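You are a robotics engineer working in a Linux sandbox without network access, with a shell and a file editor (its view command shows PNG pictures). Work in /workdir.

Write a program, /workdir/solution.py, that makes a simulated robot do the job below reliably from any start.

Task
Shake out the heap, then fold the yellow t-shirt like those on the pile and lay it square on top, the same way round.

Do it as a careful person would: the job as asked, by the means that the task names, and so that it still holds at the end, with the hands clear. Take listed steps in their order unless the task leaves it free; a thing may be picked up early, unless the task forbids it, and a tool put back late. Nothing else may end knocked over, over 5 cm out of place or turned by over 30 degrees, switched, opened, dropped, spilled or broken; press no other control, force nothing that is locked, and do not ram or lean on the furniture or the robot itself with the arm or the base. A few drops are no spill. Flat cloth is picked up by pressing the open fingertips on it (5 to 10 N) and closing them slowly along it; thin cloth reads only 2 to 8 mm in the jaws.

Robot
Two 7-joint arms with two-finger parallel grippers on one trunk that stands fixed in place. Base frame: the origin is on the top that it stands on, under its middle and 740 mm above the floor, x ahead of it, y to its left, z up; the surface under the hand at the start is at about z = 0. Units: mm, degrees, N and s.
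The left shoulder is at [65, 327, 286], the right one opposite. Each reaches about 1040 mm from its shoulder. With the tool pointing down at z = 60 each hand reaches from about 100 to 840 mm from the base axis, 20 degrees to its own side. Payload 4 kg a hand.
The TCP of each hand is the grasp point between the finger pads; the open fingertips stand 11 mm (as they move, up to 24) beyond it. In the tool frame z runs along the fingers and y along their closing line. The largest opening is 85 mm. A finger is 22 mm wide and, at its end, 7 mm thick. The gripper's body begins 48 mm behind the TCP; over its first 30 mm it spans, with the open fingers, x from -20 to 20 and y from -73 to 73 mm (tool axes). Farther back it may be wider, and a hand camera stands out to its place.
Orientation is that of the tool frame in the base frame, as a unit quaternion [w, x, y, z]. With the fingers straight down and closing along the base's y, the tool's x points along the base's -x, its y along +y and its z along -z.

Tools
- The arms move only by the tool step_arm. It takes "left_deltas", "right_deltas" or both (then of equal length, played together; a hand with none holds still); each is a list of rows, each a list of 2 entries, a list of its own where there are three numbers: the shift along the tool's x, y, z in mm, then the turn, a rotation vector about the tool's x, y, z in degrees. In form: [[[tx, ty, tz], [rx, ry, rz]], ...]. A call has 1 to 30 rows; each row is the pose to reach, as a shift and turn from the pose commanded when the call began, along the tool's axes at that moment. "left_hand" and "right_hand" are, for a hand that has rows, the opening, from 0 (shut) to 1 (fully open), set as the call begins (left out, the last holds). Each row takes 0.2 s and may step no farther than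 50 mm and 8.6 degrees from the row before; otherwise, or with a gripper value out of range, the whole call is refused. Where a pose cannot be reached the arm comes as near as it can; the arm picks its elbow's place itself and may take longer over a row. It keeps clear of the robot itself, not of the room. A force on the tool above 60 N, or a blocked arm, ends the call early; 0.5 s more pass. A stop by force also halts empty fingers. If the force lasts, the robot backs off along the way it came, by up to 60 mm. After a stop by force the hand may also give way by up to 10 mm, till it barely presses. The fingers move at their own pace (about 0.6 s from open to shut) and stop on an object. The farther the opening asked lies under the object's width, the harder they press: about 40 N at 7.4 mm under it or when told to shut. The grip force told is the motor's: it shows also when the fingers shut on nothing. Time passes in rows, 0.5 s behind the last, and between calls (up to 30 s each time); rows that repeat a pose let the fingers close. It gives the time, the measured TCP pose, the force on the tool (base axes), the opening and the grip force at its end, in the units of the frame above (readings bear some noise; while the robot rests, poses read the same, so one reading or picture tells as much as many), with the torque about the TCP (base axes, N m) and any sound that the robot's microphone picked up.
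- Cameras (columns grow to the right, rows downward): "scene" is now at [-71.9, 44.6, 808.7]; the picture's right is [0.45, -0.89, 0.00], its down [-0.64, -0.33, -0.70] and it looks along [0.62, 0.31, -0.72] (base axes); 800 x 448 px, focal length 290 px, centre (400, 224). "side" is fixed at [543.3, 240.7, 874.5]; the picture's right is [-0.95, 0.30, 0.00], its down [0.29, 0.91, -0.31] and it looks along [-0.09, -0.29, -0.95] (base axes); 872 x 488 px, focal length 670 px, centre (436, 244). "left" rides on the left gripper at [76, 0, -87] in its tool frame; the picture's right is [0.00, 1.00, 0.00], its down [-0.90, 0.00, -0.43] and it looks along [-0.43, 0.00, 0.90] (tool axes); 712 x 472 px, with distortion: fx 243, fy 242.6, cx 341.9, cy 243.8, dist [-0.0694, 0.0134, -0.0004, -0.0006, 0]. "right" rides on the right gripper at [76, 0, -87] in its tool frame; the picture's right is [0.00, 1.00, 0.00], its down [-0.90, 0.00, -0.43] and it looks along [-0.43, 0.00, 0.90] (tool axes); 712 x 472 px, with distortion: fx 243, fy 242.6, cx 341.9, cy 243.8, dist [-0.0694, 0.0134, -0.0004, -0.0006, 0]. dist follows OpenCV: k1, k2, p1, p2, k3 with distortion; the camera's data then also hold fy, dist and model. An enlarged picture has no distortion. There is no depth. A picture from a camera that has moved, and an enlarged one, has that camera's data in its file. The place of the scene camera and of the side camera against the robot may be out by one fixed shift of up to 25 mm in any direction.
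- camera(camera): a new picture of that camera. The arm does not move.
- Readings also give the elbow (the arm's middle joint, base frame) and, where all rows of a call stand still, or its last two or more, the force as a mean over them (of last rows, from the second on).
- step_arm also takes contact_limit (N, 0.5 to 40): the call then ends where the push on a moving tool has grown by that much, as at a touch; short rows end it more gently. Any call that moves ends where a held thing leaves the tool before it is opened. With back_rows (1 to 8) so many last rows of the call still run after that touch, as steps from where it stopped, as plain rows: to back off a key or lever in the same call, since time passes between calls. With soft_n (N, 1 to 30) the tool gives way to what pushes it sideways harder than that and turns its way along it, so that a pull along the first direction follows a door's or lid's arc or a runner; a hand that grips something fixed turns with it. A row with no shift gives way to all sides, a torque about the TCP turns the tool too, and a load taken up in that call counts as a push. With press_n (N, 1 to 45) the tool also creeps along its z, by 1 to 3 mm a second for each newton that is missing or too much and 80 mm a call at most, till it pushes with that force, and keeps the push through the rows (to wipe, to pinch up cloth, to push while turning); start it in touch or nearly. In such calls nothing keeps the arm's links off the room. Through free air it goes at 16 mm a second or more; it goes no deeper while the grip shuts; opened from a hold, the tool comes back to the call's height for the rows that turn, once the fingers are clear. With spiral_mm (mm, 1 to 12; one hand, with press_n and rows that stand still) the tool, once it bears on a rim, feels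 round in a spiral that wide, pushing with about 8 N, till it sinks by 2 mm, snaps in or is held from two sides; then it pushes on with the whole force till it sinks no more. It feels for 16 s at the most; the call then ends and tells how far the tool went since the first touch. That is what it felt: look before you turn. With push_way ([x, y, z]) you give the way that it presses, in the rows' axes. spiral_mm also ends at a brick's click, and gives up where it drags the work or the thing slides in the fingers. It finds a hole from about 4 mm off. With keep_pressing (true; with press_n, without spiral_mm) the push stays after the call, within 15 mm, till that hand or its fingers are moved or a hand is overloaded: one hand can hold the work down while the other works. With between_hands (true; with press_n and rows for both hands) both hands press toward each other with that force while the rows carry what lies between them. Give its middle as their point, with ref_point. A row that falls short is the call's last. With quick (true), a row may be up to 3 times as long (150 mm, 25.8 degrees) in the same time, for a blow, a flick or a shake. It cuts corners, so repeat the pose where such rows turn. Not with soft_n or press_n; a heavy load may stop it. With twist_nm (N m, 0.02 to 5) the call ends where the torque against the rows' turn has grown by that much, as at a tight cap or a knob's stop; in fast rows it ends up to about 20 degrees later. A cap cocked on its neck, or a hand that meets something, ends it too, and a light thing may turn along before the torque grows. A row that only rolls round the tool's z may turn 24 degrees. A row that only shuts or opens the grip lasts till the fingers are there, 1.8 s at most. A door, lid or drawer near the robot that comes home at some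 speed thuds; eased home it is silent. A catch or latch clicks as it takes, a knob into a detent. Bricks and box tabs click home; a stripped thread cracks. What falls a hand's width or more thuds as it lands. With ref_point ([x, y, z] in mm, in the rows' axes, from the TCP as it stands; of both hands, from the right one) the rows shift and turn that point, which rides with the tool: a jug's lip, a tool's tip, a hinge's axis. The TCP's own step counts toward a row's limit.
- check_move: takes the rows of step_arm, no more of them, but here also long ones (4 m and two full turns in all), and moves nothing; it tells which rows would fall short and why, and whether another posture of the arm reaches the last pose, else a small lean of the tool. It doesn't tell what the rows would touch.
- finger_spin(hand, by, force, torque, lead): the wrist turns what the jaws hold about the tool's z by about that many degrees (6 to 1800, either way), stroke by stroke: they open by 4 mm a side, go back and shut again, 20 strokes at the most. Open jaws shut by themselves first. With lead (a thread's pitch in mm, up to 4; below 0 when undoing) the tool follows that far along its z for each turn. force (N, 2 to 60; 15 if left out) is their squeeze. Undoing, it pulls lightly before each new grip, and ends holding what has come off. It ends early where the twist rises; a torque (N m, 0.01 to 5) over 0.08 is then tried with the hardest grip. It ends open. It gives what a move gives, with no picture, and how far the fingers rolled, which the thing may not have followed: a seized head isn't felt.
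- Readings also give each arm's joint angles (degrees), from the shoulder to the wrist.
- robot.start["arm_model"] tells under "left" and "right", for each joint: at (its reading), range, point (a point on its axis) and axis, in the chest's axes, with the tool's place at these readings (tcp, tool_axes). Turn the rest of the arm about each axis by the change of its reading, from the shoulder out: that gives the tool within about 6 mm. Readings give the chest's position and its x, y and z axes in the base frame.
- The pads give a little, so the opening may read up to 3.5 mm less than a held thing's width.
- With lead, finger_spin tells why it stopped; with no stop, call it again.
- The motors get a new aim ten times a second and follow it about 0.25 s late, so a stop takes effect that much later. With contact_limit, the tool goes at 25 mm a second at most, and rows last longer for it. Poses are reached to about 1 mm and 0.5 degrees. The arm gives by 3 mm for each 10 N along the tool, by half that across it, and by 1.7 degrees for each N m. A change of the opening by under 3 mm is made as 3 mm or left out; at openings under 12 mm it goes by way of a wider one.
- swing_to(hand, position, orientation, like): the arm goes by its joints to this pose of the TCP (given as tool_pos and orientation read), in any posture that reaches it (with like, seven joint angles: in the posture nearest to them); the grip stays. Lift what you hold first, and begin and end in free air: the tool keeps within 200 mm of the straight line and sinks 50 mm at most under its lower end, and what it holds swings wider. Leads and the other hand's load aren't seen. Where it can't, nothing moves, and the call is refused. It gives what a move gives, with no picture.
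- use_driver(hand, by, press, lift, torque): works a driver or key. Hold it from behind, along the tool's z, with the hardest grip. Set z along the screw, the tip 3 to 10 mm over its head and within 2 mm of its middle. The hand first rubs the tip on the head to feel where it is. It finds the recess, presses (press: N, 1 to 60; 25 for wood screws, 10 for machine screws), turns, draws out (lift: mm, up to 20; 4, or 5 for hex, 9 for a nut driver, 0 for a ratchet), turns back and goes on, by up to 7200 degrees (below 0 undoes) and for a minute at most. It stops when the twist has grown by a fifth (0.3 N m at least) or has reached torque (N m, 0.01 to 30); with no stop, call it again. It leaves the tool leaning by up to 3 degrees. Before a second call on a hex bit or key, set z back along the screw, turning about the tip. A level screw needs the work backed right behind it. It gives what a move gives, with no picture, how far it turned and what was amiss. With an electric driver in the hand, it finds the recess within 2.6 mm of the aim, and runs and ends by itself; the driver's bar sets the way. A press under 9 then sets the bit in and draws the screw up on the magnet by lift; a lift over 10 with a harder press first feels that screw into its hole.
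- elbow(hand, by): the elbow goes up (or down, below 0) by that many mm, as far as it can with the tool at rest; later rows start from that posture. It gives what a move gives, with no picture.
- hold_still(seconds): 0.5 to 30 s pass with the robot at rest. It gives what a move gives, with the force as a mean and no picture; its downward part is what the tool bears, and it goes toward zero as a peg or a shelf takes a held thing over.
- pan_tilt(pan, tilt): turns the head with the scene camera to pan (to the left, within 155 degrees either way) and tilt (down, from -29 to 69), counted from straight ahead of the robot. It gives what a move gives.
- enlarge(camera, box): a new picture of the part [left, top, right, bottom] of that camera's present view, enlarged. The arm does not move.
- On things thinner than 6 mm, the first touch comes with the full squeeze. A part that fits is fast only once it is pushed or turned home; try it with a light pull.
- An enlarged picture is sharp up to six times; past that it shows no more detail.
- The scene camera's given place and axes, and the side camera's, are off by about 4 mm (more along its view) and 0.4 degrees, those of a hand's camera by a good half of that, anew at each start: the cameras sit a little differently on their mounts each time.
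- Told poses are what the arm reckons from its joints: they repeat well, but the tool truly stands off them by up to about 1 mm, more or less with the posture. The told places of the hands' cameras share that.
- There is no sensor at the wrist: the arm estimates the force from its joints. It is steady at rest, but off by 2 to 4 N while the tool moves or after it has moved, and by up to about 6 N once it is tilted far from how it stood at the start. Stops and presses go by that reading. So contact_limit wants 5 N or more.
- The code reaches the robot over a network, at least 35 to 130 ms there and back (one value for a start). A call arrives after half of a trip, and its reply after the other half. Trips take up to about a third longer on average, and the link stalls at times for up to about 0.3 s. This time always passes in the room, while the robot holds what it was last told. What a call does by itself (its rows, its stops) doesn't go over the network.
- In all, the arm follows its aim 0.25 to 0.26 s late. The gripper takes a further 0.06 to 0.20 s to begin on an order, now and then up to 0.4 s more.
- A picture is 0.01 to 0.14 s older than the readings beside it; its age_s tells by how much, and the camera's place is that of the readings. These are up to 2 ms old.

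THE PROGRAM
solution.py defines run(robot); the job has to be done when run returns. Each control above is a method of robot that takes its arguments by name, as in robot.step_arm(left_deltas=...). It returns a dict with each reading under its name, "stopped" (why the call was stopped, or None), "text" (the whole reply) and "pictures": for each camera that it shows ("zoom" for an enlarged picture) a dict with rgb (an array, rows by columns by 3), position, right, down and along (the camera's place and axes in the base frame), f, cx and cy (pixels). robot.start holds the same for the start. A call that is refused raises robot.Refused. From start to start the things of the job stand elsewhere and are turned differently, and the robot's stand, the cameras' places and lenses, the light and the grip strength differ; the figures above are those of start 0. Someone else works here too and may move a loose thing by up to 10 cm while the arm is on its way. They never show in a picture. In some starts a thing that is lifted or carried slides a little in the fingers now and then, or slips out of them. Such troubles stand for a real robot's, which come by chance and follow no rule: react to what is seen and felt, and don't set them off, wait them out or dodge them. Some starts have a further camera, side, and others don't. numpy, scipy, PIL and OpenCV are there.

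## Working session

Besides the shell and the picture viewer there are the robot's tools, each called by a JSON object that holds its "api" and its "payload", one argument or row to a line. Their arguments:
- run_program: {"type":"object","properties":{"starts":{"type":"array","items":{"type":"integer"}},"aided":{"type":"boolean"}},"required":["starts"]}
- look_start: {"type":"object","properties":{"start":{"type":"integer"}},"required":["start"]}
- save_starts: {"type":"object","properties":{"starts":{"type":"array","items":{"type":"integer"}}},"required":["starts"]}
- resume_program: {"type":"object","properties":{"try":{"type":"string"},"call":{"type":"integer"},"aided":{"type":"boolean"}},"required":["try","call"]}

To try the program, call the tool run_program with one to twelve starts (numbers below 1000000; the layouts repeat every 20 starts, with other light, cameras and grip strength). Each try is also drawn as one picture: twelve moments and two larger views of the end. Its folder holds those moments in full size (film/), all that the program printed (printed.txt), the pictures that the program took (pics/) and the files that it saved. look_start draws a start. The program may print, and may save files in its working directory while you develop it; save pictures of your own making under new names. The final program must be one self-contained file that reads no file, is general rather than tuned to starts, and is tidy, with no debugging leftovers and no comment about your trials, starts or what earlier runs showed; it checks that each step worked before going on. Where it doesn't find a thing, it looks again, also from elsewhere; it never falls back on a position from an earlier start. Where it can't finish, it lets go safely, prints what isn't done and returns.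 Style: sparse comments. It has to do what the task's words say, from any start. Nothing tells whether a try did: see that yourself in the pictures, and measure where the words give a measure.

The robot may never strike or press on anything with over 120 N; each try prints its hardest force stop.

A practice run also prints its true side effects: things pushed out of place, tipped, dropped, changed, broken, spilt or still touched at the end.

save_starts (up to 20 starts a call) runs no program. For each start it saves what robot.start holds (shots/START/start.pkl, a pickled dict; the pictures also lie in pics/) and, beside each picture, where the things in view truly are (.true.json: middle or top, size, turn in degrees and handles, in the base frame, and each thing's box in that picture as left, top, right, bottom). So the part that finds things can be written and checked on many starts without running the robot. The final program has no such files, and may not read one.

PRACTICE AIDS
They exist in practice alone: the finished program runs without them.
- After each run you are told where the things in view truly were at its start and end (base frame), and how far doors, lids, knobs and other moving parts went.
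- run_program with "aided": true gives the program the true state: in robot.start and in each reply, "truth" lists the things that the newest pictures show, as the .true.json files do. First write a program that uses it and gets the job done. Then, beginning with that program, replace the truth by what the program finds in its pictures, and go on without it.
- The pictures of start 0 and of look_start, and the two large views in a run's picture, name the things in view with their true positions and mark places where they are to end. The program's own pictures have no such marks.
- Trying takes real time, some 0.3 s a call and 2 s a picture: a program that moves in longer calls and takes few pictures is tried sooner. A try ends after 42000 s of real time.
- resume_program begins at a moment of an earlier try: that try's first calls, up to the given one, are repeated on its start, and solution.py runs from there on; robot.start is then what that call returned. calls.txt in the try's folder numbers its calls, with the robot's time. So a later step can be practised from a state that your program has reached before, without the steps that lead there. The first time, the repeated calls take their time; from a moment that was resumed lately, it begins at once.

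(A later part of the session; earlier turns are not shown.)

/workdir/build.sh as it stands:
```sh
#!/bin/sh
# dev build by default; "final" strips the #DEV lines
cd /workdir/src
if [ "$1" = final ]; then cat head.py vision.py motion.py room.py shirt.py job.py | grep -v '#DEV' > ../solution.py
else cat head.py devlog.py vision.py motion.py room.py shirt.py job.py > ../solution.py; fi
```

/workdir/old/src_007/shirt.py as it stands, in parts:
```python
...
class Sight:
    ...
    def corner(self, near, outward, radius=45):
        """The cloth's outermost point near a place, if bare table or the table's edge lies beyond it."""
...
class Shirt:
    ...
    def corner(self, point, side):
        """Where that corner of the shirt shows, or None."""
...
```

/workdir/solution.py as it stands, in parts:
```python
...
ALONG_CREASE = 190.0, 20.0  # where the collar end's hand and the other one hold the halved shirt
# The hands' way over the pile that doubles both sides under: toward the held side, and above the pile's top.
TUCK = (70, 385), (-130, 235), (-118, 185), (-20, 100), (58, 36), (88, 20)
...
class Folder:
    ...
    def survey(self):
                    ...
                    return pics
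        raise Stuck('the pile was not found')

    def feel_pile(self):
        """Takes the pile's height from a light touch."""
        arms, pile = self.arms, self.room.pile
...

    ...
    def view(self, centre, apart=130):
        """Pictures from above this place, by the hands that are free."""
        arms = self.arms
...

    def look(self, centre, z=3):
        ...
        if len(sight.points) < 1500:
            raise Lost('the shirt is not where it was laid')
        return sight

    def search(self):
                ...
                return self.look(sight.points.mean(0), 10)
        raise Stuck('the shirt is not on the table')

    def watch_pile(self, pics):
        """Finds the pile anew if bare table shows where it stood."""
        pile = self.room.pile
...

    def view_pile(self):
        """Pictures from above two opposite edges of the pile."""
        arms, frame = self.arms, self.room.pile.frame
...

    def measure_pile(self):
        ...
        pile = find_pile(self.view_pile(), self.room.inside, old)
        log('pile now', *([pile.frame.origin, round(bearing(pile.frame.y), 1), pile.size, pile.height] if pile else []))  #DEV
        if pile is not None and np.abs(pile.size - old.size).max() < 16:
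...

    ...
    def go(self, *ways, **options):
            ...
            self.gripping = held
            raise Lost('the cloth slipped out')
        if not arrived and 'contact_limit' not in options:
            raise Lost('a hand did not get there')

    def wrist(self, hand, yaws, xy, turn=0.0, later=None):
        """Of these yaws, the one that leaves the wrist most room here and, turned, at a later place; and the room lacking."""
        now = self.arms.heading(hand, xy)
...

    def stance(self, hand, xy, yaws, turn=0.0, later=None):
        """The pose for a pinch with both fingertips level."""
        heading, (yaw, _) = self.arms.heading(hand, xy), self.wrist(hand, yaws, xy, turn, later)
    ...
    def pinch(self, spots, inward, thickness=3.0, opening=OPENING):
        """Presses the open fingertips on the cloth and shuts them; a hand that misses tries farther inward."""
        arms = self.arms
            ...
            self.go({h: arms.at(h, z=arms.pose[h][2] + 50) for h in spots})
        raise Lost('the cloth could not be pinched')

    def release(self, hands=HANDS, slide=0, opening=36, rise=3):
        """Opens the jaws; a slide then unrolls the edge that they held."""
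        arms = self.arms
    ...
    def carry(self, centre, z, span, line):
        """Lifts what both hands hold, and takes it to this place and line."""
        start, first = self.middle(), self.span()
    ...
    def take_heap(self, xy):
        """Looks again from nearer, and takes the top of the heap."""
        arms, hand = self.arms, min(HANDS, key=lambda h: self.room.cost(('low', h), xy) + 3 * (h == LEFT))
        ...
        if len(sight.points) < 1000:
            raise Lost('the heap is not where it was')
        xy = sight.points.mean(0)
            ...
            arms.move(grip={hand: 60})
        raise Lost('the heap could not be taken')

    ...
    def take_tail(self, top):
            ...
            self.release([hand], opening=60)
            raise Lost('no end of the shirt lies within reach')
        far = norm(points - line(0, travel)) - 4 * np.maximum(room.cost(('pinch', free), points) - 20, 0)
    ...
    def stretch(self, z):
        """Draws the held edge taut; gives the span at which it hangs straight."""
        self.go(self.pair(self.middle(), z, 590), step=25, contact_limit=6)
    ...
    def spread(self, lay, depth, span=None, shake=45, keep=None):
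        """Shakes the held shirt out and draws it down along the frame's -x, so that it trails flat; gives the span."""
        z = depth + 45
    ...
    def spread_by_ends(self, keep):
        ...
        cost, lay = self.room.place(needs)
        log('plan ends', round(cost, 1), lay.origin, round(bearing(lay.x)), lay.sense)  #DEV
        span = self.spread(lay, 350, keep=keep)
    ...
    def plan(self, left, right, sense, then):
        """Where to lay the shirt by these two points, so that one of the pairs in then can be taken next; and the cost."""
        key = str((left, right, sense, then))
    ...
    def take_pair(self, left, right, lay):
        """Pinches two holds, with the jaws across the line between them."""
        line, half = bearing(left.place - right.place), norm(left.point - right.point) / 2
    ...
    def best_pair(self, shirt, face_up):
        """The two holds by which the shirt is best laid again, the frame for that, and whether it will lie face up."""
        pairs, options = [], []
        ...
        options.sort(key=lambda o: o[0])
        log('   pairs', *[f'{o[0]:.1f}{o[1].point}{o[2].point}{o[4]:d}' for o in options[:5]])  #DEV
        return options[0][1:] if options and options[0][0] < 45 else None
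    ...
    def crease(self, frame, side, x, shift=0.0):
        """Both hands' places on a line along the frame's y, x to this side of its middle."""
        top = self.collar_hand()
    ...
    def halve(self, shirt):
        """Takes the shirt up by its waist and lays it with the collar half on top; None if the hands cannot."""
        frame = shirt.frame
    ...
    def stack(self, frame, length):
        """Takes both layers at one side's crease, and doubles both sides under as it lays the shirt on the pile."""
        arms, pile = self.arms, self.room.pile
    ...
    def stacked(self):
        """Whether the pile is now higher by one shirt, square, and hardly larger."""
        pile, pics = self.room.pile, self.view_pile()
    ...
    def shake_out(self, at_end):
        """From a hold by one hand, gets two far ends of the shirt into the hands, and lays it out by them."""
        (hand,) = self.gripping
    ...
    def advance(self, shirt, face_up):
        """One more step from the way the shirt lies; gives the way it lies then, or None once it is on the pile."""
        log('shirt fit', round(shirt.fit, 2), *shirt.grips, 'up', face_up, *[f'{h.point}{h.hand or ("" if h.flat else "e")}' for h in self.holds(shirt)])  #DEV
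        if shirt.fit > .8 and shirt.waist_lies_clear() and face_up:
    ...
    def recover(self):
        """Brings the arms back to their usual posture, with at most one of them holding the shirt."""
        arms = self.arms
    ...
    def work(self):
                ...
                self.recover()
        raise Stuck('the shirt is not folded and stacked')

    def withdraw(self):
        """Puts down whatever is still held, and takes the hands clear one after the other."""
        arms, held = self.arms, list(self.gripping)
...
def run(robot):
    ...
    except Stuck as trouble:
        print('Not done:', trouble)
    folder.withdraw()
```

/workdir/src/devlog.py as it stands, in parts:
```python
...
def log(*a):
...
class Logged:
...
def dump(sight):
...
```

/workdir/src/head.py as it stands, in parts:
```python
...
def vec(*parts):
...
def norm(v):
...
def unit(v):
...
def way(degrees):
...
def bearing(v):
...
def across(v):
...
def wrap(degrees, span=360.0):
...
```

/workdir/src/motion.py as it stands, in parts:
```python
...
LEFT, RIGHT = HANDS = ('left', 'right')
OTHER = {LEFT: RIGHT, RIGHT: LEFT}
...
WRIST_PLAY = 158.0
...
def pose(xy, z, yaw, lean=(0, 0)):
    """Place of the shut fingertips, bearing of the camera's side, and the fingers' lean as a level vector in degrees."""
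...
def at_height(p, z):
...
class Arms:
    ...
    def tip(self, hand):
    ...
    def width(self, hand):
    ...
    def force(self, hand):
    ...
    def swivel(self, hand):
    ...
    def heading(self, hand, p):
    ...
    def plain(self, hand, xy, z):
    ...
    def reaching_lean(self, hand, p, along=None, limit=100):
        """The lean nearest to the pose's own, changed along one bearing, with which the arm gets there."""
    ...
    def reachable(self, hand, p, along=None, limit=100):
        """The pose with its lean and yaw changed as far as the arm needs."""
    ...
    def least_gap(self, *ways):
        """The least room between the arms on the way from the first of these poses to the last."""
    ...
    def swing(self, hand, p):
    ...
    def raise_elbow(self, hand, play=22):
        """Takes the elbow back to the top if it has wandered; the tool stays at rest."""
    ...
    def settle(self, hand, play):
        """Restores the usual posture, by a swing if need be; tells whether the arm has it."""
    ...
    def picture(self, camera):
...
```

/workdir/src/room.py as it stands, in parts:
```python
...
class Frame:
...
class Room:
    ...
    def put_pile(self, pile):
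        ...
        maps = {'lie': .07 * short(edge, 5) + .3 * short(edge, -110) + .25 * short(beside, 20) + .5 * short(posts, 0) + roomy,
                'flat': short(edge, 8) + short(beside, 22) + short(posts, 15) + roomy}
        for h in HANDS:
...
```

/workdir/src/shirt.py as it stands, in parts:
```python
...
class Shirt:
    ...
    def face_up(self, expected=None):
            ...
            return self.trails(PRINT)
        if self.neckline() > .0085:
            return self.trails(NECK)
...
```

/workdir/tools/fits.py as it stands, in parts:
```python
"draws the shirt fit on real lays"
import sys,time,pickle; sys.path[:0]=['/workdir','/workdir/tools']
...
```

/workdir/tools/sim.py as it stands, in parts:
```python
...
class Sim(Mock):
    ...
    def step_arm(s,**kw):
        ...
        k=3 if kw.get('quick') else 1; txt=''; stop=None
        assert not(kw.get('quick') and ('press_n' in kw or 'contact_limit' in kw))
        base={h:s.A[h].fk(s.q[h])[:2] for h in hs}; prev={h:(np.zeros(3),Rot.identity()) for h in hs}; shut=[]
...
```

View /workdir/v/a.png

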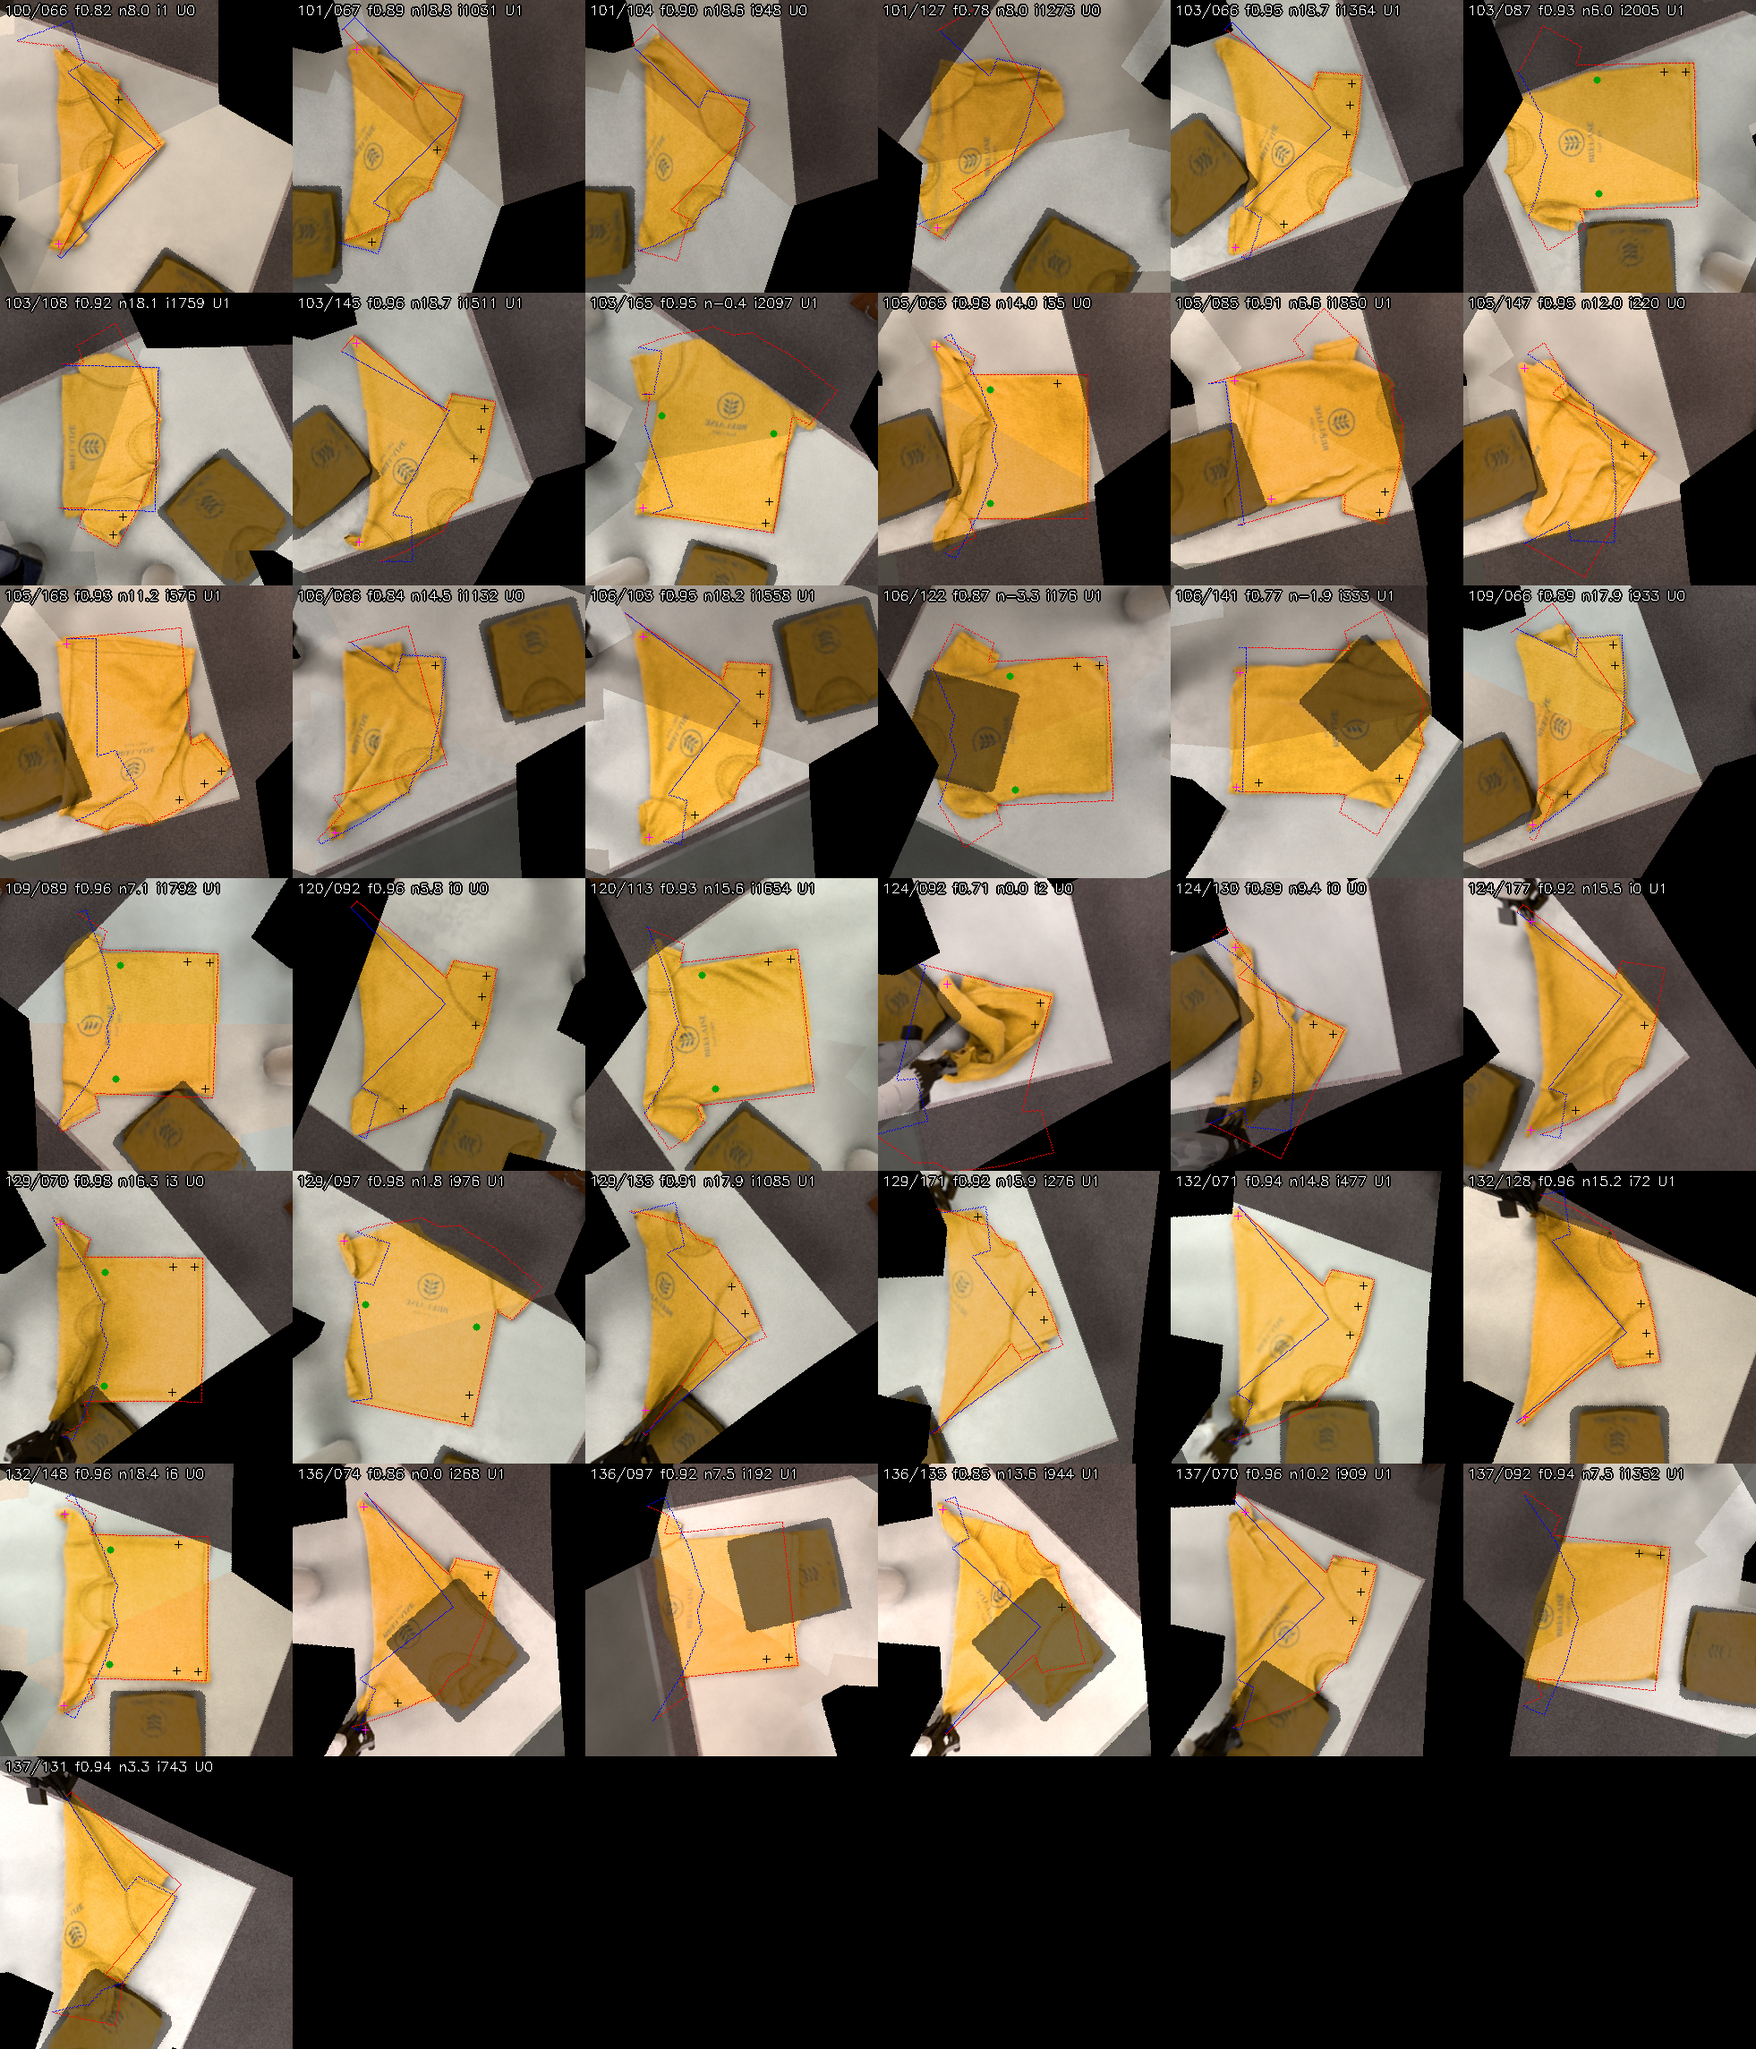

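```bash
cd /workdir && sed -i 's/self.neckline() > .0085/self.neckline() > .013/' src/shirt.py && python3 - <<'E'
p='src/room.py'; s=open(p).read()
s=s.replace("""                'flat': short(edge, 8) + short(beside, 22) + short(posts, 15) + roomy}""","""                'flat': short(edge, 8) + short(beside, 22) + short(posts, 15) + roomy,
                'taut': short(beside, 22) + short(posts, 0)}""")
open(p,'w').write(s)
E
cat > src/job.py <<'E'
# ---------------------------------------------------------------- the job

ALONG_CREASE = 194.0, 20.0  # where the collar end's hand and the other one hold the halved shirt
# The hands' way over the pile that doubles both sides under: toward the held side, and above the pile's top.
TUCK = (100, 388), (20, 335), (-112, 198), (-20, 103), (58, 36), (92, 20)
PARTS = [vec(x, y) for x in np.linspace(-BODY, BODY, 6) for y in np.linspace(0, 440, 7)] + [vec(-260, 350), vec(260, 350)]
PATIENCE = 800.0  # seconds
PATIENCE = 250.0  #DEV


class Stuck(Exception):
    pass


def middle(poses):
    return (poses[LEFT][:2] + poses[RIGHT][:2]) / 2


def apart(poses):
    return poses[LEFT][:2] - poses[RIGHT][:2]


def abreast(poses, centre, z, span, turn=0.0):
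    """Both hands on a level line, turned with it from these poses; when close together, their wrists lean apart."""
    line, splay = way(bearing(apart(poses)) + turn), np.clip((290 - span) / 10, 0, 10)
    return {h: pose(centre + s * line * span / 2, z, poses[h][3] + turn, -s * line * splay) for h, s in zip(HANDS, (1, -1))}


class Folder:
    def __init__(self, robot):
        self.arms = Arms(robot)
        self.room, self.plans = None, {}
        self.gripping = set()
        self.by_ends, self.over_pile = False, False

    # ---- looking

    def survey(self):
        arms = self.arms
        for hand in HANDS:
            arms.swing(hand, arms.plain(hand, arms.shoulder[hand][:2] + (330, 0), 420))
        arms.now = arms.robot.pan_tilt(pan=0, tilt=55)
        pics = [arms.picture('scene')]
        for x, y in ((330, 300), (640, 200), (400, 520), (450, 130)):
            arms.move({LEFT: arms.viewpoint(LEFT, vec(x, y), 450), RIGHT: arms.viewpoint(RIGHT, vec(x, -y), 450)}, step=100)
            pics += [arms.picture(hand) for hand in HANDS]
            if len(pics) >= 5:
                self.room = Room(find_table(pics), arms)
                pile = find_pile(pics, self.room.inside)
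                if pile is not None:
                    self.room.top = pile.height + 15
                    self.note_pile(pile)
                    return pics
        raise Stuck('the pile was not found')

    def feel_pile(self):
        """Takes the pile's height from a light touch."""
        arms, pile = self.arms, self.room.pile
        hand = self.nearest_hand(pile.frame.origin)
        spot = arms.plain(hand, pile.frame.origin, pile.height + 35)
        self.go({hand: at_height(spot, 250), OTHER[hand]: self.rest(OTHER[hand])}, {hand: spot}, step=70, grip={hand: 0})
        if not arms.move({hand: arms.at(hand, z=8)}, contact_limit=6):
            self.room.top = arms.tip(hand)[2]
        log('felt', arms.tip(hand), arms.force(hand))  #DEV
        self.go({hand: arms.at(hand, z=250)}, step=100)

    def note_pile(self, pile):
        self.room.put_pile(pile)
        self.plans = {}
        log('pile', pile.frame.origin, round(bearing(pile.frame.y)), pile.size, pile.height, 'table', self.room.offsets, bearing(self.room.normals[0]))  #DEV

    def view(self, centre, aside=130):
        """Pictures from above this place, by the hands that are free."""
        arms, pics = self.arms, []
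        if self.gripping:
            (holder,) = self.gripping
            hand = OTHER[holder]
            centre = centre + 50 * unit(centre - arms.pose[holder][:2])
            stops = [{hand: arms.viewpoint(hand, centre + k * way(arms.heading(hand, centre)), beside=arms.pose[holder])} for k in (-110, 70)]
        else:
            stops = [{h: arms.viewpoint(h, centre + (0, aside * s)) for h, s in zip(HANDS, (1, -1))}]
        for stop in stops:
            self.go(stop, step=100, grip={h: 85 for h in stop})
            pics += [arms.picture(hand) for hand in stop]
        self.watch_pile(pics)
        return pics

    def look(self, centre, z=3):
        sight = Sight(self.view(centre), self.room, centre, z)
        dump(sight)  #DEV
        if len(sight.points) < 500:
            raise Lost('the shirt is not where it was laid')
        return sight

    def watch_pile(self, pics):
        """Finds the pile anew if bare table shows where it stood."""
        pile = self.room.pile
        grid = Grid(pile.frame.origin, 170, 4)
        top = pile.distance(grid.xy) < -12
        views = [look_down(pic, grid, pile.height) for pic in pics]
        bare = [(top & seen & ~solid(yellow(rgb), 1)).sum() / top.sum() for rgb, seen in views if seen[top].mean() > .6]
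        if bare and min(bare) > .06 and not self.gripping:
            self.measure_pile()

    def view_pile(self):
        """Pictures from above two opposite edges of the pile."""
        arms, frame = self.arms, self.room.pile.frame
        near = self.nearest_hand(frame.origin)
        pics = []
        self.go({OTHER[near]: self.rest(OTHER[near])}, step=100)
        for aside in (-110, 110):
            target = frame.origin + aside * way(arms.heading(near, frame.origin) + 90)
            self.go({near: arms.viewpoint(near, target, 340)}, step=100, grip={near: 85})
            pics.append(arms.picture(near))
        return pics

    def measure_pile(self):
        old = self.room.pile
        pile = find_pile(self.view_pile(), self.room.inside, old)
        log('pile now', *([pile.frame.origin, round(bearing(pile.frame.y), 1), pile.size, pile.height] if pile else []))  #DEV
        if pile is not None and np.abs(pile.size - old.size).max() < 16:
            if norm(pile.frame.origin - old.frame.origin) > 20:
                self.note_pile(pile)
            self.room.pile = pile

    # ---- gripping

    def nearest_hand(self, xy):
        return min(HANDS, key=lambda h: self.room.cost(('low', h), xy) + norm(xy - self.room.bases[h]) / 100)

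    def rest(self, hand):
        return self.arms.plain(hand, self.arms.shoulder[hand][:2] + way(25 if hand == LEFT else -25) * 410, 330)

    def go(self, *ways, **options):
        """A move that keeps above the pile and clear of the other arm, and makes sure that the cloth is still held."""
        arms, fine, at = self.arms, [], dict(self.arms.pose)
        for goal in ways:
            path = [{h: at[h] + (p - at[h]) * k for h, p in goal.items()} for k in np.linspace(0, 1, 13)[1:]]
            low = [w for w in path if any(p[2] < self.room.floor(p[:2]) for p in w.values())]
            fine += [{h: at_height(p, max(p[2], self.room.floor(p[:2]))) for h, p in w.items()} for w in low[::2] + [goal]]
            at.update(goal)
        if arms.least_gap({}, *fine) < min(2, arms.gap({}) - 3):
            log('   gap', arms.least_gap({}, *fine), arms.pose, fine[-1], [f.name for f in traceback.extract_stack()[-4:-1]])  #DEV
            raise Lost('the arms would meet')
        arrived = arms.move(*fine, **options)
        held = {h for h in self.gripping if arms.width(h) > 1}
        if held != self.gripping:
            self.gripping = held
            raise Lost('the cloth slipped out')
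        if not arrived and 'contact_limit' not in options:
            raise Lost('a hand did not get there')

    def wrist(self, hand, yaws, xy, turn=0.0, later=None):
        """Of these yaws, the one that leaves the wrist most room here and, turned, at a later place; and the room lacking."""
        now = self.arms.heading(hand, xy)
        then = now if later is None else self.arms.heading(hand, later)
        yaws = [now + wrap(yaw - now) + k for yaw in yaws for k in (0, -360, 360)]
        yaw = min(yaws, key=lambda y: max(abs(y - now) + 10, abs(y + turn - then)))
        return np.clip(yaw, now - WRIST_PLAY, now + WRIST_PLAY), max(abs(yaw - now), abs(yaw + turn - then), WRIST_PLAY) - WRIST_PLAY

    def stance(self, hand, xy, yaws, turn=0.0, later=None, lean=(0, 0)):
        """The pose for a pinch with both fingertips level."""
        heading, (yaw, _) = self.arms.heading(hand, xy), self.wrist(hand, yaws, xy, turn, later)
        for share in np.linspace(0, 1, 7):
            facing = yaw + share * wrap(heading - yaw, 180)
            p = pose(xy, 0, facing, way(facing) * (way(facing) @ lean))
            reaching = self.arms.reaching_lean(hand, p, along=facing, limit=14 + 36 * share)
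            if reaching is not None:
                return pose(xy, 0, facing, reaching)
        return pose(xy, 0, heading)

    def pinch(self, spots, inward, thickness=3.0, opening=OPENING):
        """Presses the open fingertips on the cloth and shuts them; a hand that misses tries farther inward."""
        arms = self.arms
        for hand in spots:
            arms.settle(hand, 70)
        for _ in range(3):
            self.go({h: at_height(p, max(85 + thickness, .5 * arms.pose[h][2])) for h, p in spots.items()},
                    step=100, grip={h: opening for h in spots})
            for hand in spots:
                arms.settle(hand, 45)
            if min(self.room.pile.distance(p[:2]) for p in spots.values()) < 50:
                self.go({h: arms.at(h, z=max(self.room.top + 18, thickness + 20)) for h in spots})
                self.go({h: arms.at(h, z=thickness + 1) for h in spots}, contact_limit=10)
            else:
                self.go({h: arms.at(h, z=thickness + 14) for h in spots}, {h: arms.at(h, z=thickness + 1) for h in spots})
            arms.move(*[{h: arms.at(h) for h in spots}] * 2, press_n=7)
            arms.move(*[{h: arms.at(h, z=arms.tip(h)[2]) for h in spots}] * 3, press_n=7, grip={h: 0 for h in spots})
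            arms.move({h: arms.at(h, z=arms.tip(h)[2] + 6) for h in spots})
            self.gripping |= {h for h in spots if arms.width(h) > 1}
            spots = {h: pose(p[:2] + inward[h] * 8, 0, p[3], p[4:]) for h, p in spots.items() if h not in self.gripping}
            if not spots:
                return
            self.go({h: arms.at(h, z=arms.pose[h][2] + 50) for h in spots})
        raise Lost('the cloth could not be pinched')

    def release(self, hands=HANDS, slide=0, opening=36, rise=3):
        """Opens the jaws; a slide then unrolls the edge that they held."""
        arms = self.arms
        self.gripping -= set(hands)
        arms.move(grip={h: opening for h in hands})
        slid = {h: arms.at(h, arms.pose[h][:2] + slide, arms.pose[h][2] + rise) for h in hands}
        away = unit(apart(arms.pose)) * np.clip((280 - self.span()) / 2, 0, 60)
        self.go(slid, {h: p + pose(away if h == LEFT else -away, 90, 0) for h, p in slid.items()})

    def span(self):
        return norm(apart(self.arms.pose))

    def pair(self, centre, z, span, turn=0.0):
        return abreast(self.arms.pose, centre, z, span, turn)

    def carry(self, centre, z, span, line):
        """Lifts what both hands hold, and takes it to this place and line."""
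        start, first = middle(self.arms.pose), max(self.span(), 260)
        turn = wrap(bearing(line) - 90) - wrap(bearing(apart(self.arms.pose)) - 90)
        shares = zip((0, .2, .4, .6, .8, 1), (.35, .65, .85, 1, 1, 1))
        self.go(*[self.pair(start + (centre - start) * k, z * up, first + (span - first) * k, turn * k) for k, up in shares], step=70)
        for hand in HANDS:
            self.arms.raise_elbow(hand)

    # ---- from a heap to an open shirt

    def take_heap(self, xy):
        """Looks again from nearer, and takes the top of the heap."""
        arms, hand = self.arms, min(HANDS, key=lambda h: self.room.cost(('low', h), xy) + 3 * (h == LEFT))
        self.go({hand: arms.viewpoint(hand, xy, 330), OTHER[hand]: self.rest(OTHER[hand])}, step=100)
        pics = [arms.picture(hand)]
        self.watch_pile(pics)
        sight = Sight(pics, self.room, xy, 35, 300)
        if len(sight.points) < 1000:
            raise Lost('the heap is not where it was')
        xy = sight.points.mean(0)
        self.go({hand: arms.plain(hand, xy, 170), OTHER[hand]: self.rest(OTHER[hand])}, step=100)
        for z in (62, 30):
            self.go({hand: arms.plain(hand, xy, z)}, grip={hand: 60})
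            arms.move(grip={hand: 0})
            arms.move({hand: arms.at(hand, z=z + 40)})
            if arms.width(hand) > 1:
                self.gripping.add(hand)
                return
            arms.move(grip={hand: 60})
        raise Lost('the heap could not be taken')

    def take_corner(self, sight, corners=()):
        """Pinches one of these corners, or else an end that sticks out; tells whether it was one of the corners."""
        centre = sight.points.mean(0)
        ends = [(hold.place, hold.inward, -10) for hold in corners]
        ends += [sight.end(sight.points[np.argmax(sight.points @ way(a))]) for a in range(0, 360, 15)]
        options = [(self.room.cost(('pinch', h), spot) + blunt - norm(spot - centre) / 40 + self.room.whim * self.room.chance.random(), h, i)
                   for i, (spot, _, blunt) in enumerate(ends) for h in HANDS]
        cost, hand, choice = min(options)
        spot, inward, _ = ends[choice]
        if cost > 15:
            depth = ndi.distance_transform_edt(sight.cloth)[sight.cloth] * sight.grid.res
            costs = {h: self.room.cost(('pinch', h), sight.points) + short(depth, 35) for h in HANDS}
            hand = min(HANDS, key=lambda h: costs[h].min())
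            spot = sight.points[costs[hand].argmin()]
        self.go({OTHER[hand]: self.rest(OTHER[hand])}, step=100)
        self.pinch({hand: self.stance(hand, spot, bearing(inward) + vec(0, 180))}, {hand: inward}, thickness=8, opening=46)
        return cost <= 15 and choice < len(corners)

    def take_anywhere(self):
        """Takes the shirt from wherever it lies, on the table or on the pile."""
        arms, room, on_pile = self.arms, self.room, self.over_pile
        centre, self.over_pile = room.pile.frame.origin, False
        for place in [centre] if on_pile else np.array([(480, 0), (480, 330), (400, -380), (680, 0), (250, 0)]):
            points = Sight(self.view(place, 170), room, place, 15, 560).points
            if len(points) > (4000 if on_pile else 1000):
                return self.take_corner(self.look(points.mean(0), 10))
        if not on_pile:
            raise Stuck('the shirt is not on the table')
        hand = self.nearest_hand(centre)
        self.go({OTHER[hand]: self.rest(OTHER[hand])}, step=100)
        self.pinch({hand: self.stance(hand, centre, [arms.heading(hand, centre)])}, {hand: room.pile.frame.x * 3}, room.top + 10, 46)
        return False

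    def take_tail(self, top, hold_on):
        """Lifts the shirt to this height and draws it out on the table, then pinches the end that hung lowest."""
        arms, room, (hand,) = self.arms, self.room, self.gripping
        travel = top * .7 + 80
        end, tails = vec(0, travel, .41 * top), [vec(0, k * travel, 0) for k in (.27, .5)]
        spots = [(('high', hand), vec(0, 0), 1), (('low', hand), end, .5)]
        spots += [('flat', vec(x, k * travel), .15) for x in (-110, -40, 40, 110) for k in np.linspace(.12, 1, 6)]
        pairs = [(end, tail) if hand == LEFT else (tail, end) for tail in tails] if hold_on else []
        plans = {h: room.place(spots + [(('pinch', h), tail, 1) for tail in tails], pairs, [1]) for h in ([OTHER[hand]] if hold_on else HANDS)}
        taker = min(plans, key=lambda h: plans[h][0] + 8 * (h == LEFT))
        line = plans[taker][1]
        log('plan tail', hand, taker, round(plans[taker][0], 1), line.origin, round(bearing(line.y)))  #DEV
        yaws = bearing(line.y) + vec(0, 180)
        self.go({hand: arms.at(hand, z=max(arms.pose[hand][2], top * .45)), OTHER[hand]: self.rest(OTHER[hand])},
                {hand: pose(line(0, 0), top, self.wrist(hand, yaws, line(0, 0), later=line(0, travel))[0])}, step=70, grip={OTHER[hand]: 85})
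        arms.raise_elbow(hand)
        # The tip trails only if it is dragged as it lands.
        self.go(*[{hand: arms.at(hand, line(0, k * travel), z * top)} for k, z in ((.1, .98), (.62, .75), (1, .41))])
        if not hold_on:
            self.gripping = set()
            arms.move(grip={hand: 85})
        other = arms.pose[hand] if hold_on else self.rest(OTHER[taker])
        self.go({taker: arms.viewpoint(taker, line(0, .3 * travel), 280, other), OTHER[taker]: other}, step=100)
        sight = Sight([arms.picture(taker)], room, line(0, .35 * travel), 6, 300)
        dump(sight)  #DEV
        points = sight.points[line.local(sight.points)[:, 1] < travel - (130 if hold_on else 50)]
        if len(points) < 100:
            self.by_ends = False
            raise Lost('no end of the shirt lies within reach')
        far = norm(points - line(0, travel)) - 4 * np.maximum(room.cost(('pinch', taker), points) - 20, 0)
        spot, inward, _ = sight.end(points[far.argmax()])
        stances = [self.stance(taker, spot, options) for options in (yaws, yaws[:1], yaws[1:])]
        self.pinch({taker: max(stances, key=lambda p: min(arms.gap({taker: at_height(p, 100)}), 30))}, {taker: inward}, thickness=5, opening=46)

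    def stretch(self, z):
        """Draws the held edge taut; gives the span at which it hangs straight."""
        self.go(self.pair(middle(self.arms.pose), z, 590), step=25, contact_limit=6)
        return np.clip(self.span() - 14 - .25 * max(self.span() - 430, 0), 250, 530)

    def shake(self, z, span, size):
        centre, flick = middle(self.arms.pose), across(unit(apart(self.arms.pose))) * size
        up, down = self.pair(centre + flick, z + 1.2 * size, span - 10), self.pair(centre - flick, z - size / 3, span - 10)
        self.go(up, down, down, up, up, down, down, up, up, self.pair(centre, z, span), step=140)

    def spread(self, lay, depth, span=None, shake=45, keep=None):
        """Shakes the held shirt out and draws it down along the frame's -x, so that it trails flat; gives the span."""
        z = depth + 45
        self.carry(lay(depth * .6, 0), z, span or max(self.span() - 20, 260), lay.y)
        if span is None:
            self.shake(z, self.stretch(z), shake)
            span = self.stretch(z)
        else:
            self.shake(z, span, shake)
        log('span', round(span))  #DEV
        self.go(self.pair(lay(depth + 50, 0), depth + 10, span), step=70)
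        slack = span - max(span - 400, 0) / 7
        low = max(10, self.room.floor(np.linspace(lay(10, -span / 2), lay(10, span / 2), 30)).max())
        self.go(self.pair(lay(25, 0), low + 12, slack), self.pair(lay(0, 0), low, slack))
        self.release([h for h in HANDS if h != keep], slide=-lay.x * 42)
        return span

    def plan(self, left, right, senses, then):
        """Where to lay the shirt by these two points, so that one of the pairs in then can be taken next; and the cost."""
        key = str((left, right, senses, then))
        if key not in self.plans:
            hung, half = hanging(left, right), norm(left - right) / 2
            depth = hung.local(OUTLINE)[:, 0].max()

            def laid(point):
                x, y = hung.local(point)
                return vec(abs(x) - PLEAT, y, 0)

            def place(pair):
                hands = [((kind, h), p, 1) for kind, places in (('low', low), ('high', high), ('pinch', pair)) for h, p in zip(HANDS, places)]
                return self.room.place(spots + hands, [low, high, pair], senses)

            low, high = ([vec(x, s * half, z) for s in (1, -1)] for x, z in ((-20, 10), (depth + 50, depth + 10)))
            spots = [('lie', laid(point), .25 if point[1] < 330 else .12) for point in PARTS]
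            spots += [('taut', vec(10, y), .3) for y in np.linspace(-half, half, 9)]
            self.plans[key] = min((place([laid(point) for point in pair]) for pair in then), key=lambda plan: plan[0])
        return self.plans[key]

    def spread_by_ends(self, keep):
        """Most often these are a sleeve and the hem's far corner. One hand holds on."""
        order = 1 if keep == LEFT else -1
        grips, then = (SLEEVE, HEM * [-1, 1])[::order], (SLEEVE, ARM * [-1, 1])[::order]
        cost, lay = self.plan(*grips, (1, -1), [then])
        log('plan ends', keep, round(cost, 1), lay.origin, round(bearing(lay.x)), lay.sense)  #DEV
        span = self.spread(lay, 350, keep=keep)
        return Shirt(self.look(lay(160, 0)), lay, span)

    def reach_cost(self, left, right):
        return sum(self.room.cost(('pinch', h), xy) for h, xy in zip(HANDS, (left, right))) + self.room.crowding(vec(left, 0), vec(right, 0))

    def holds(self, shirt):
        return shirt.holds({h: self.arms.pose[h][:2] for h in self.gripping}) if shirt.fit > .8 else []

    def let_go(self, lay):
        if self.gripping:
            self.release(list(self.gripping), slide=-lay.x * 42)

    def take_pair(self, left, right, lay):
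        """Pinches two holds, with the jaws across the line between them."""
        line, half = bearing(left.place - right.place), norm(left.point - right.point) / 2
        turn = wrap(bearing(lay.y) - 90) - wrap(line - 90)
        holds = {h: (hold, lay(0, s * half)) for h, hold, s in zip(HANDS, (left, right), (1, -1)) if hold.hand is None}
        spots = {h: self.stance(h, hold.place, line + vec(0, 180), turn, later) for h, (hold, later) in holds.items()}
        flat = all(hold.flat for hold, _ in holds.values())
        self.pinch(spots, {h: hold.inward for h, (hold, _) in holds.items()}, *((3, OPENING) if flat else (5, 44)))

    def best_pair(self, shirt, face_up):
        """The two holds by which the shirt is best laid again, the frame for that, and whether it will lie face up."""
        pairs, options = [], []
        for left, right in itertools.permutations(self.holds(shirt), 2):
            hung = hanging(left.point, right.point)
            free = all(hung.local(w)[0] > 0 and single(hung, w, 30) for w in WAIST)
            if left.hand != RIGHT and right.hand != LEFT and norm(left.point - right.point) > 295 and free:
                cost = sum(self.room.cost(('pinch', h), hold.place) for h, hold in zip(HANDS, (left, right)) if hold.hand is None)
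                cost += self.room.crowding(vec(left.place, 0), vec(right.place, 0)) + left.flaw + right.flaw + 15 * min(np.abs(hung.y))
                pairs.append((cost, left, right, hung))
        for cost, left, right, hung in sorted(pairs, key=lambda pair: pair[0])[:4]:
            far = max(HEM, ARM, key=lambda p: hung.local(p * [0, 1])[0])
            for up, (a, b), flaw in ((True, WAIST, 0), (False, (far, far * [-1, 1]), 22)):
                if cost + flaw < min([option[0] for option in options] + [45]):
                    sense = hung.sense * shirt.frame.sense * (1 if up == face_up else -1)
                    more, lay = self.plan(left.point, right.point, [sense], [(a, b), (b, a)])
                    options.append((cost + flaw + more, left, right, lay, up))
        options.sort(key=lambda option: option[0])
        log('   pairs', *[f'{o[0]:.1f}{o[1].point}{o[2].point}{o[4]:d}' for o in options[:5]])  #DEV
        return options[0][1:] if options and options[0][0] < 45 else None

    # ---- folding

    def collar_hand(self):
        return LEFT if self.room.pile.frame.y[1] > 0 else RIGHT

    def crease(self, frame, side, x, shift=0.0):
        """Both hands' places on a line along the frame's y, x to this side of its middle."""
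        top = self.collar_hand()
        return {h: frame(0, y + shift) + across(frame.y) * side * x for h, y in zip((top, OTHER[top]), ALONG_CREASE)}

    def tuck_cost(self, side):
        frame = self.room.pile.frame
        high, low = (self.crease(frame, side, x, -MIDDLE / 2) for x in (TUCK[2][0], TUCK[-1][0] + 20))
        return sum(.2 * self.room.cost(('high', h), high[h]) + self.room.cost(('high', h), low[h]) * .3 for h in HANDS) + 3 * (across(frame.y)[0] * side > 0)

    def halve(self, shirt):
        """Takes the shirt up by its waist and lays it with the collar half on top; None if the hands cannot."""
        frame = shirt.frame
        left, right = sorted(WAIST, key=lambda w: -frame.place(w)[1])
        level = Frame(vec(0, MIDDLE), vec(frame.sense, 0), vec(0, 1))
        plans = []
        for side in (1, -1):
            spots = self.crease(level, side * frame.sense, SIDE_CREASE)
            cost, lay = self.plan(left, right, [hanging(left, right).sense * frame.sense], [(spots[LEFT], spots[RIGHT])])
            plans.append((cost + self.tuck_cost(side), lay))
        lay = min(plans, key=lambda plan: plan[0])[1]
        log('   halve', round(self.reach_cost(frame.place(left), frame.place(right)), 1), *[round(c, 1) for c, _ in plans])  #DEV
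        if lay is None or self.reach_cost(frame.place(left), frame.place(right)) > 20:
            return None
        self.let_go(shirt.lay)
        self.by_ends = False
        self.take_pair(*[Hold(w, frame.place(w), -np.sign(w[0]) * frame.x) for w in (left, right)], lay)
        self.spread(lay, MIDDLE + 3, self.span(), shake=25)
        return lay

    def tuck_plan(self, frame, length, side, facings, splay, along):
        """The cost of stacking by this side, the poses for the pinch, the way to above the pile, and the way down."""
        arms, pile = self.arms, self.room.pile
        turn, starts = wrap(bearing(pile.frame.y) - bearing(frame.y)), self.crease(frame, side, SIDE_CREASE)
        path = [(self.crease(pile.frame, side, x, -length / 2), self.room.top + z) for x, z in TUCK]
        cost, spots, tuck = self.reach_cost(starts[LEFT], starts[RIGHT]) + self.tuck_cost(side) + splay / 8, {}, [{} for _ in path]
        for hand, facing, sign in zip(HANDS, facings, (-1, 1)):
            yaw = bearing(frame.y) + facing
            spots[hand] = self.stance(hand, starts[hand], [yaw], turn, path[-1][0][hand], sign * 5 * unit(apart(starts)))
            cost += (wrap(spots[hand][3] - yaw) / 10) ** 2
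            for poses, (at, z) in zip(tuck, path):
                p = pose(at[hand], z, spots[hand][3] + turn, sign * splay * unit(apart(at)))
                poses[hand] = arms.reachable(hand, arms.reachable(hand, p, along, 45))
                cost += ((poses[hand][3] - p[3]) / 14) ** 2 + norm(poses[hand][4:]) / 100
                # Cloth hangs to the side that the fingers lean to.
                poses[hand][:2] -= pile.frame.x * (pile.frame.x @ poses[hand][4:]) * min(z / 600, .35)
        start, span = middle(spots) - across(frame.y) * side * 50, norm(apart(spots))
        carry = [abreast(spots, start, 250, span)]
        carry += [abreast(spots, start + (middle(tuck[0]) - start) * k, path[0][1] + 5, span, turn * k) for k in np.linspace(0, 1, 6)[:-1]]
        return cost, side, spots, carry + tuck[:1], tuck

    def stack(self, frame, length):
        """Takes both layers at one side's crease, and doubles both sides under as it lays the shirt on the pile."""
        arms, pile, top = self.arms, self.room.pile, self.collar_hand()
        choices = itertools.product((1, -1), itertools.product((0, 180), repeat=2), (8, 18), (None, bearing(pile.frame.x)))
        best = 60, None
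        for cost, side, spots, carry, tuck in sorted((self.tuck_plan(frame, length, *choice) for choice in choices), key=lambda plan: plan[0]):
            if cost < best[0]:
                gap = arms.least_gap(spots, *carry, *tuck)
                best = min(best, (cost + short(gap, 30) + 60 * (gap < 4), side, spots, carry, tuck), key=lambda plan: plan[0])
        if best[1] is None:
            return False
        cost, side, spots, carry, tuck = best
        log('   stack', round(cost, 1), 'side', side, 'gap', round(arms.least_gap(spots, *carry, *tuck)), *spots.values(), '|', *tuck[2].values(), '|', *tuck[-1].values())  #DEV
        self.pinch(spots, {top: -frame.y, OTHER[top]: frame.y}, thickness=6)
        self.go(*carry, step=70)
        self.over_pile = True
        for hand in HANDS:
            arms.raise_elbow(hand)
        self.go(*tuck[:1] * 3, *tuck[1:3], step=28)
        self.go(*tuck[3:], step=32)
        self.release(slide=across(pile.frame.y) * side * 30, opening=28, rise=1)
        return True

    def stacked(self):
        """Whether the pile is now higher by one shirt, square, and hardly larger."""
        pile, pics = self.room.pile, self.view_pile()
        stack = find_pile(pics, self.room.inside, Pile(*pile.frame.origin, bearing(pile.frame.y), *pile.size, pile.height + 18))
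        if stack is None:
            return True  #DEV
            return False
        turn = wrap(bearing(stack.frame.y) - bearing(pile.frame.y))
        log('stack', pile.frame.local(stack.frame.origin), round(turn, 1), stack.size, stack.height, 'mark', stack.frame.local(stack.mark), 'out', round(stack.sticking_out))  #DEV
        return True  #DEV
        return (stack.height > pile.height + 10 and abs(turn) < 10 and (stack.size < pile.size + 40).all()
                and abs(stack.frame.local(stack.mark)[0]) < 22 and stack.sticking_out < 18)

    # ---- the whole job

    def shake_out(self, at_end):
        """From a hold by one hand, gets two far ends of the shirt into the hands, and lays it out by them."""
        self.over_pile = False
        if not at_end:
            self.take_tail(400, hold_on=False)
        (hand,) = self.gripping
        self.by_ends = True
        self.take_tail(620, hold_on=True)
        shirt = self.spread_by_ends(OTHER[hand] if at_end else hand)
        return shirt, shirt.face_up()

    def advance(self, shirt, face_up):
        """One more step from the way the shirt lies; gives the way it lies then, or None once it is on the pile."""
        log('shirt fit', round(shirt.fit, 2), *shirt.grips, 'up', face_up, *[f'{h.point}{h.hand or ("" if h.flat else "e")}' for h in self.holds(shirt)])  #DEV
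        lay = self.halve(shirt) if face_up and shirt.waist_lies_clear() else None
        if lay is not None:
            self.measure_pile()
            halved = Halved(self.look(lay(100, 0), 6), lay)
            if halved.neat() and self.stack(halved.frame, halved.length):
                return None
            self.vary()
            shirt = Shirt(halved.sight, lay, norm(WAIST[0] - WAIST[1]), tuple(WAIST))
            face_up = shirt.face_up()
        choice = self.best_pair(shirt, face_up)
        if choice is None:
            self.vary()
            corners = [hold for hold in self.holds(shirt) if hold.flat and hold.flaw < 3]
            return self.shake_out(bool(self.gripping) or self.take_corner(shirt.sight, corners))
        left, right, lay, up = choice
        if not (left.hand or right.hand):
            self.let_go(shirt.lay)
        depth = hanging(left.point, right.point).local(OUTLINE)[:, 0].max()
        self.by_ends = True
        self.take_pair(left, right, lay)
        span = self.spread(lay, depth, self.span() if left.flat and right.flat else None)
        shirt = Shirt(self.look(lay(depth / 2, 0)), lay, span, (left.point, right.point))
        return shirt, shirt.face_up(up)

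    def vary(self):
        """Lets chance into the plans, so that what has failed is not repeated in just the same way."""
        self.room.whim, self.plans = min(self.room.whim + 2, 8), {}

    def recover(self):
        """Brings the arms back to their usual posture, with at most one of them holding the shirt."""
        arms = self.arms
        self.vary()
        self.gripping = {h for h in self.gripping if arms.width(h) > 1}
        if len(self.gripping) == 2:
            hand = max(HANDS, key=arms.swivel)
            self.gripping.remove(hand)
            arms.move(grip={hand: 45})
        away = unit(apart(arms.pose)) * np.clip((300 - self.span()) / 2, 0, 70)
        arms.move({h: p + pose(away if h == LEFT else -away, max(280 - p[2], 0), 0) for h, p in arms.pose.items()}, step=70)
        for hand in sorted(HANDS, key=lambda h: -arms.least_gap({}, {h: self.rest(h)})):
            if hand not in self.gripping or arms.swivel(hand) > 45:
                arms.move({hand: self.rest(hand)}, step=70)
            arms.settle(hand, 45)

    def work(self):
        heap = Sight(self.survey()[1:], self.room, (450, 0), 35, 700).points
        felt, state = False, None
        while True:
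            try:
                if self.over_pile and not self.gripping and self.stacked():
                    return
                if self.arms.now['time'] > PATIENCE:
                    raise Stuck('the shirt is not folded and stacked')
                if not felt:
                    felt = True
                    self.feel_pile()
                if len(heap) > 1000:
                    heap, centre = [], heap.mean(0)
                    self.take_heap(centre)
                state = self.advance(*state) if state else self.shake_out(self.by_ends if self.gripping else self.take_anywhere())
            except (Lost, self.arms.robot.Refused) as trouble:
                log('LOST', trouble)  #DEV
                state = None
                self.recover()

    def withdraw(self):
        """Puts down whatever is still held, and takes the hands clear one after the other."""
        arms, held = self.arms, list(self.gripping)
        self.gripping = set()
        if held:
            arms.move({h: arms.at(h, z=min(arms.pose[h][2], 120)) for h in held}, contact_limit=15)
            arms.move(grip={h: 60 for h in held})
        for hand in HANDS:
            arms.move({hand: arms.at(hand, z=max(arms.pose[hand][2], 250))}, {hand: self.rest(hand)}, step=100)


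def run(robot):
    robot = Logged(robot)  #DEV
    folder = Folder(robot)
    try:
        folder.work()
    except Stuck as trouble:
        print('Not done:', trouble)
    folder.withdraw()
E
./build.sh && python3 -c "import solution"
```

```text
(no output)
```

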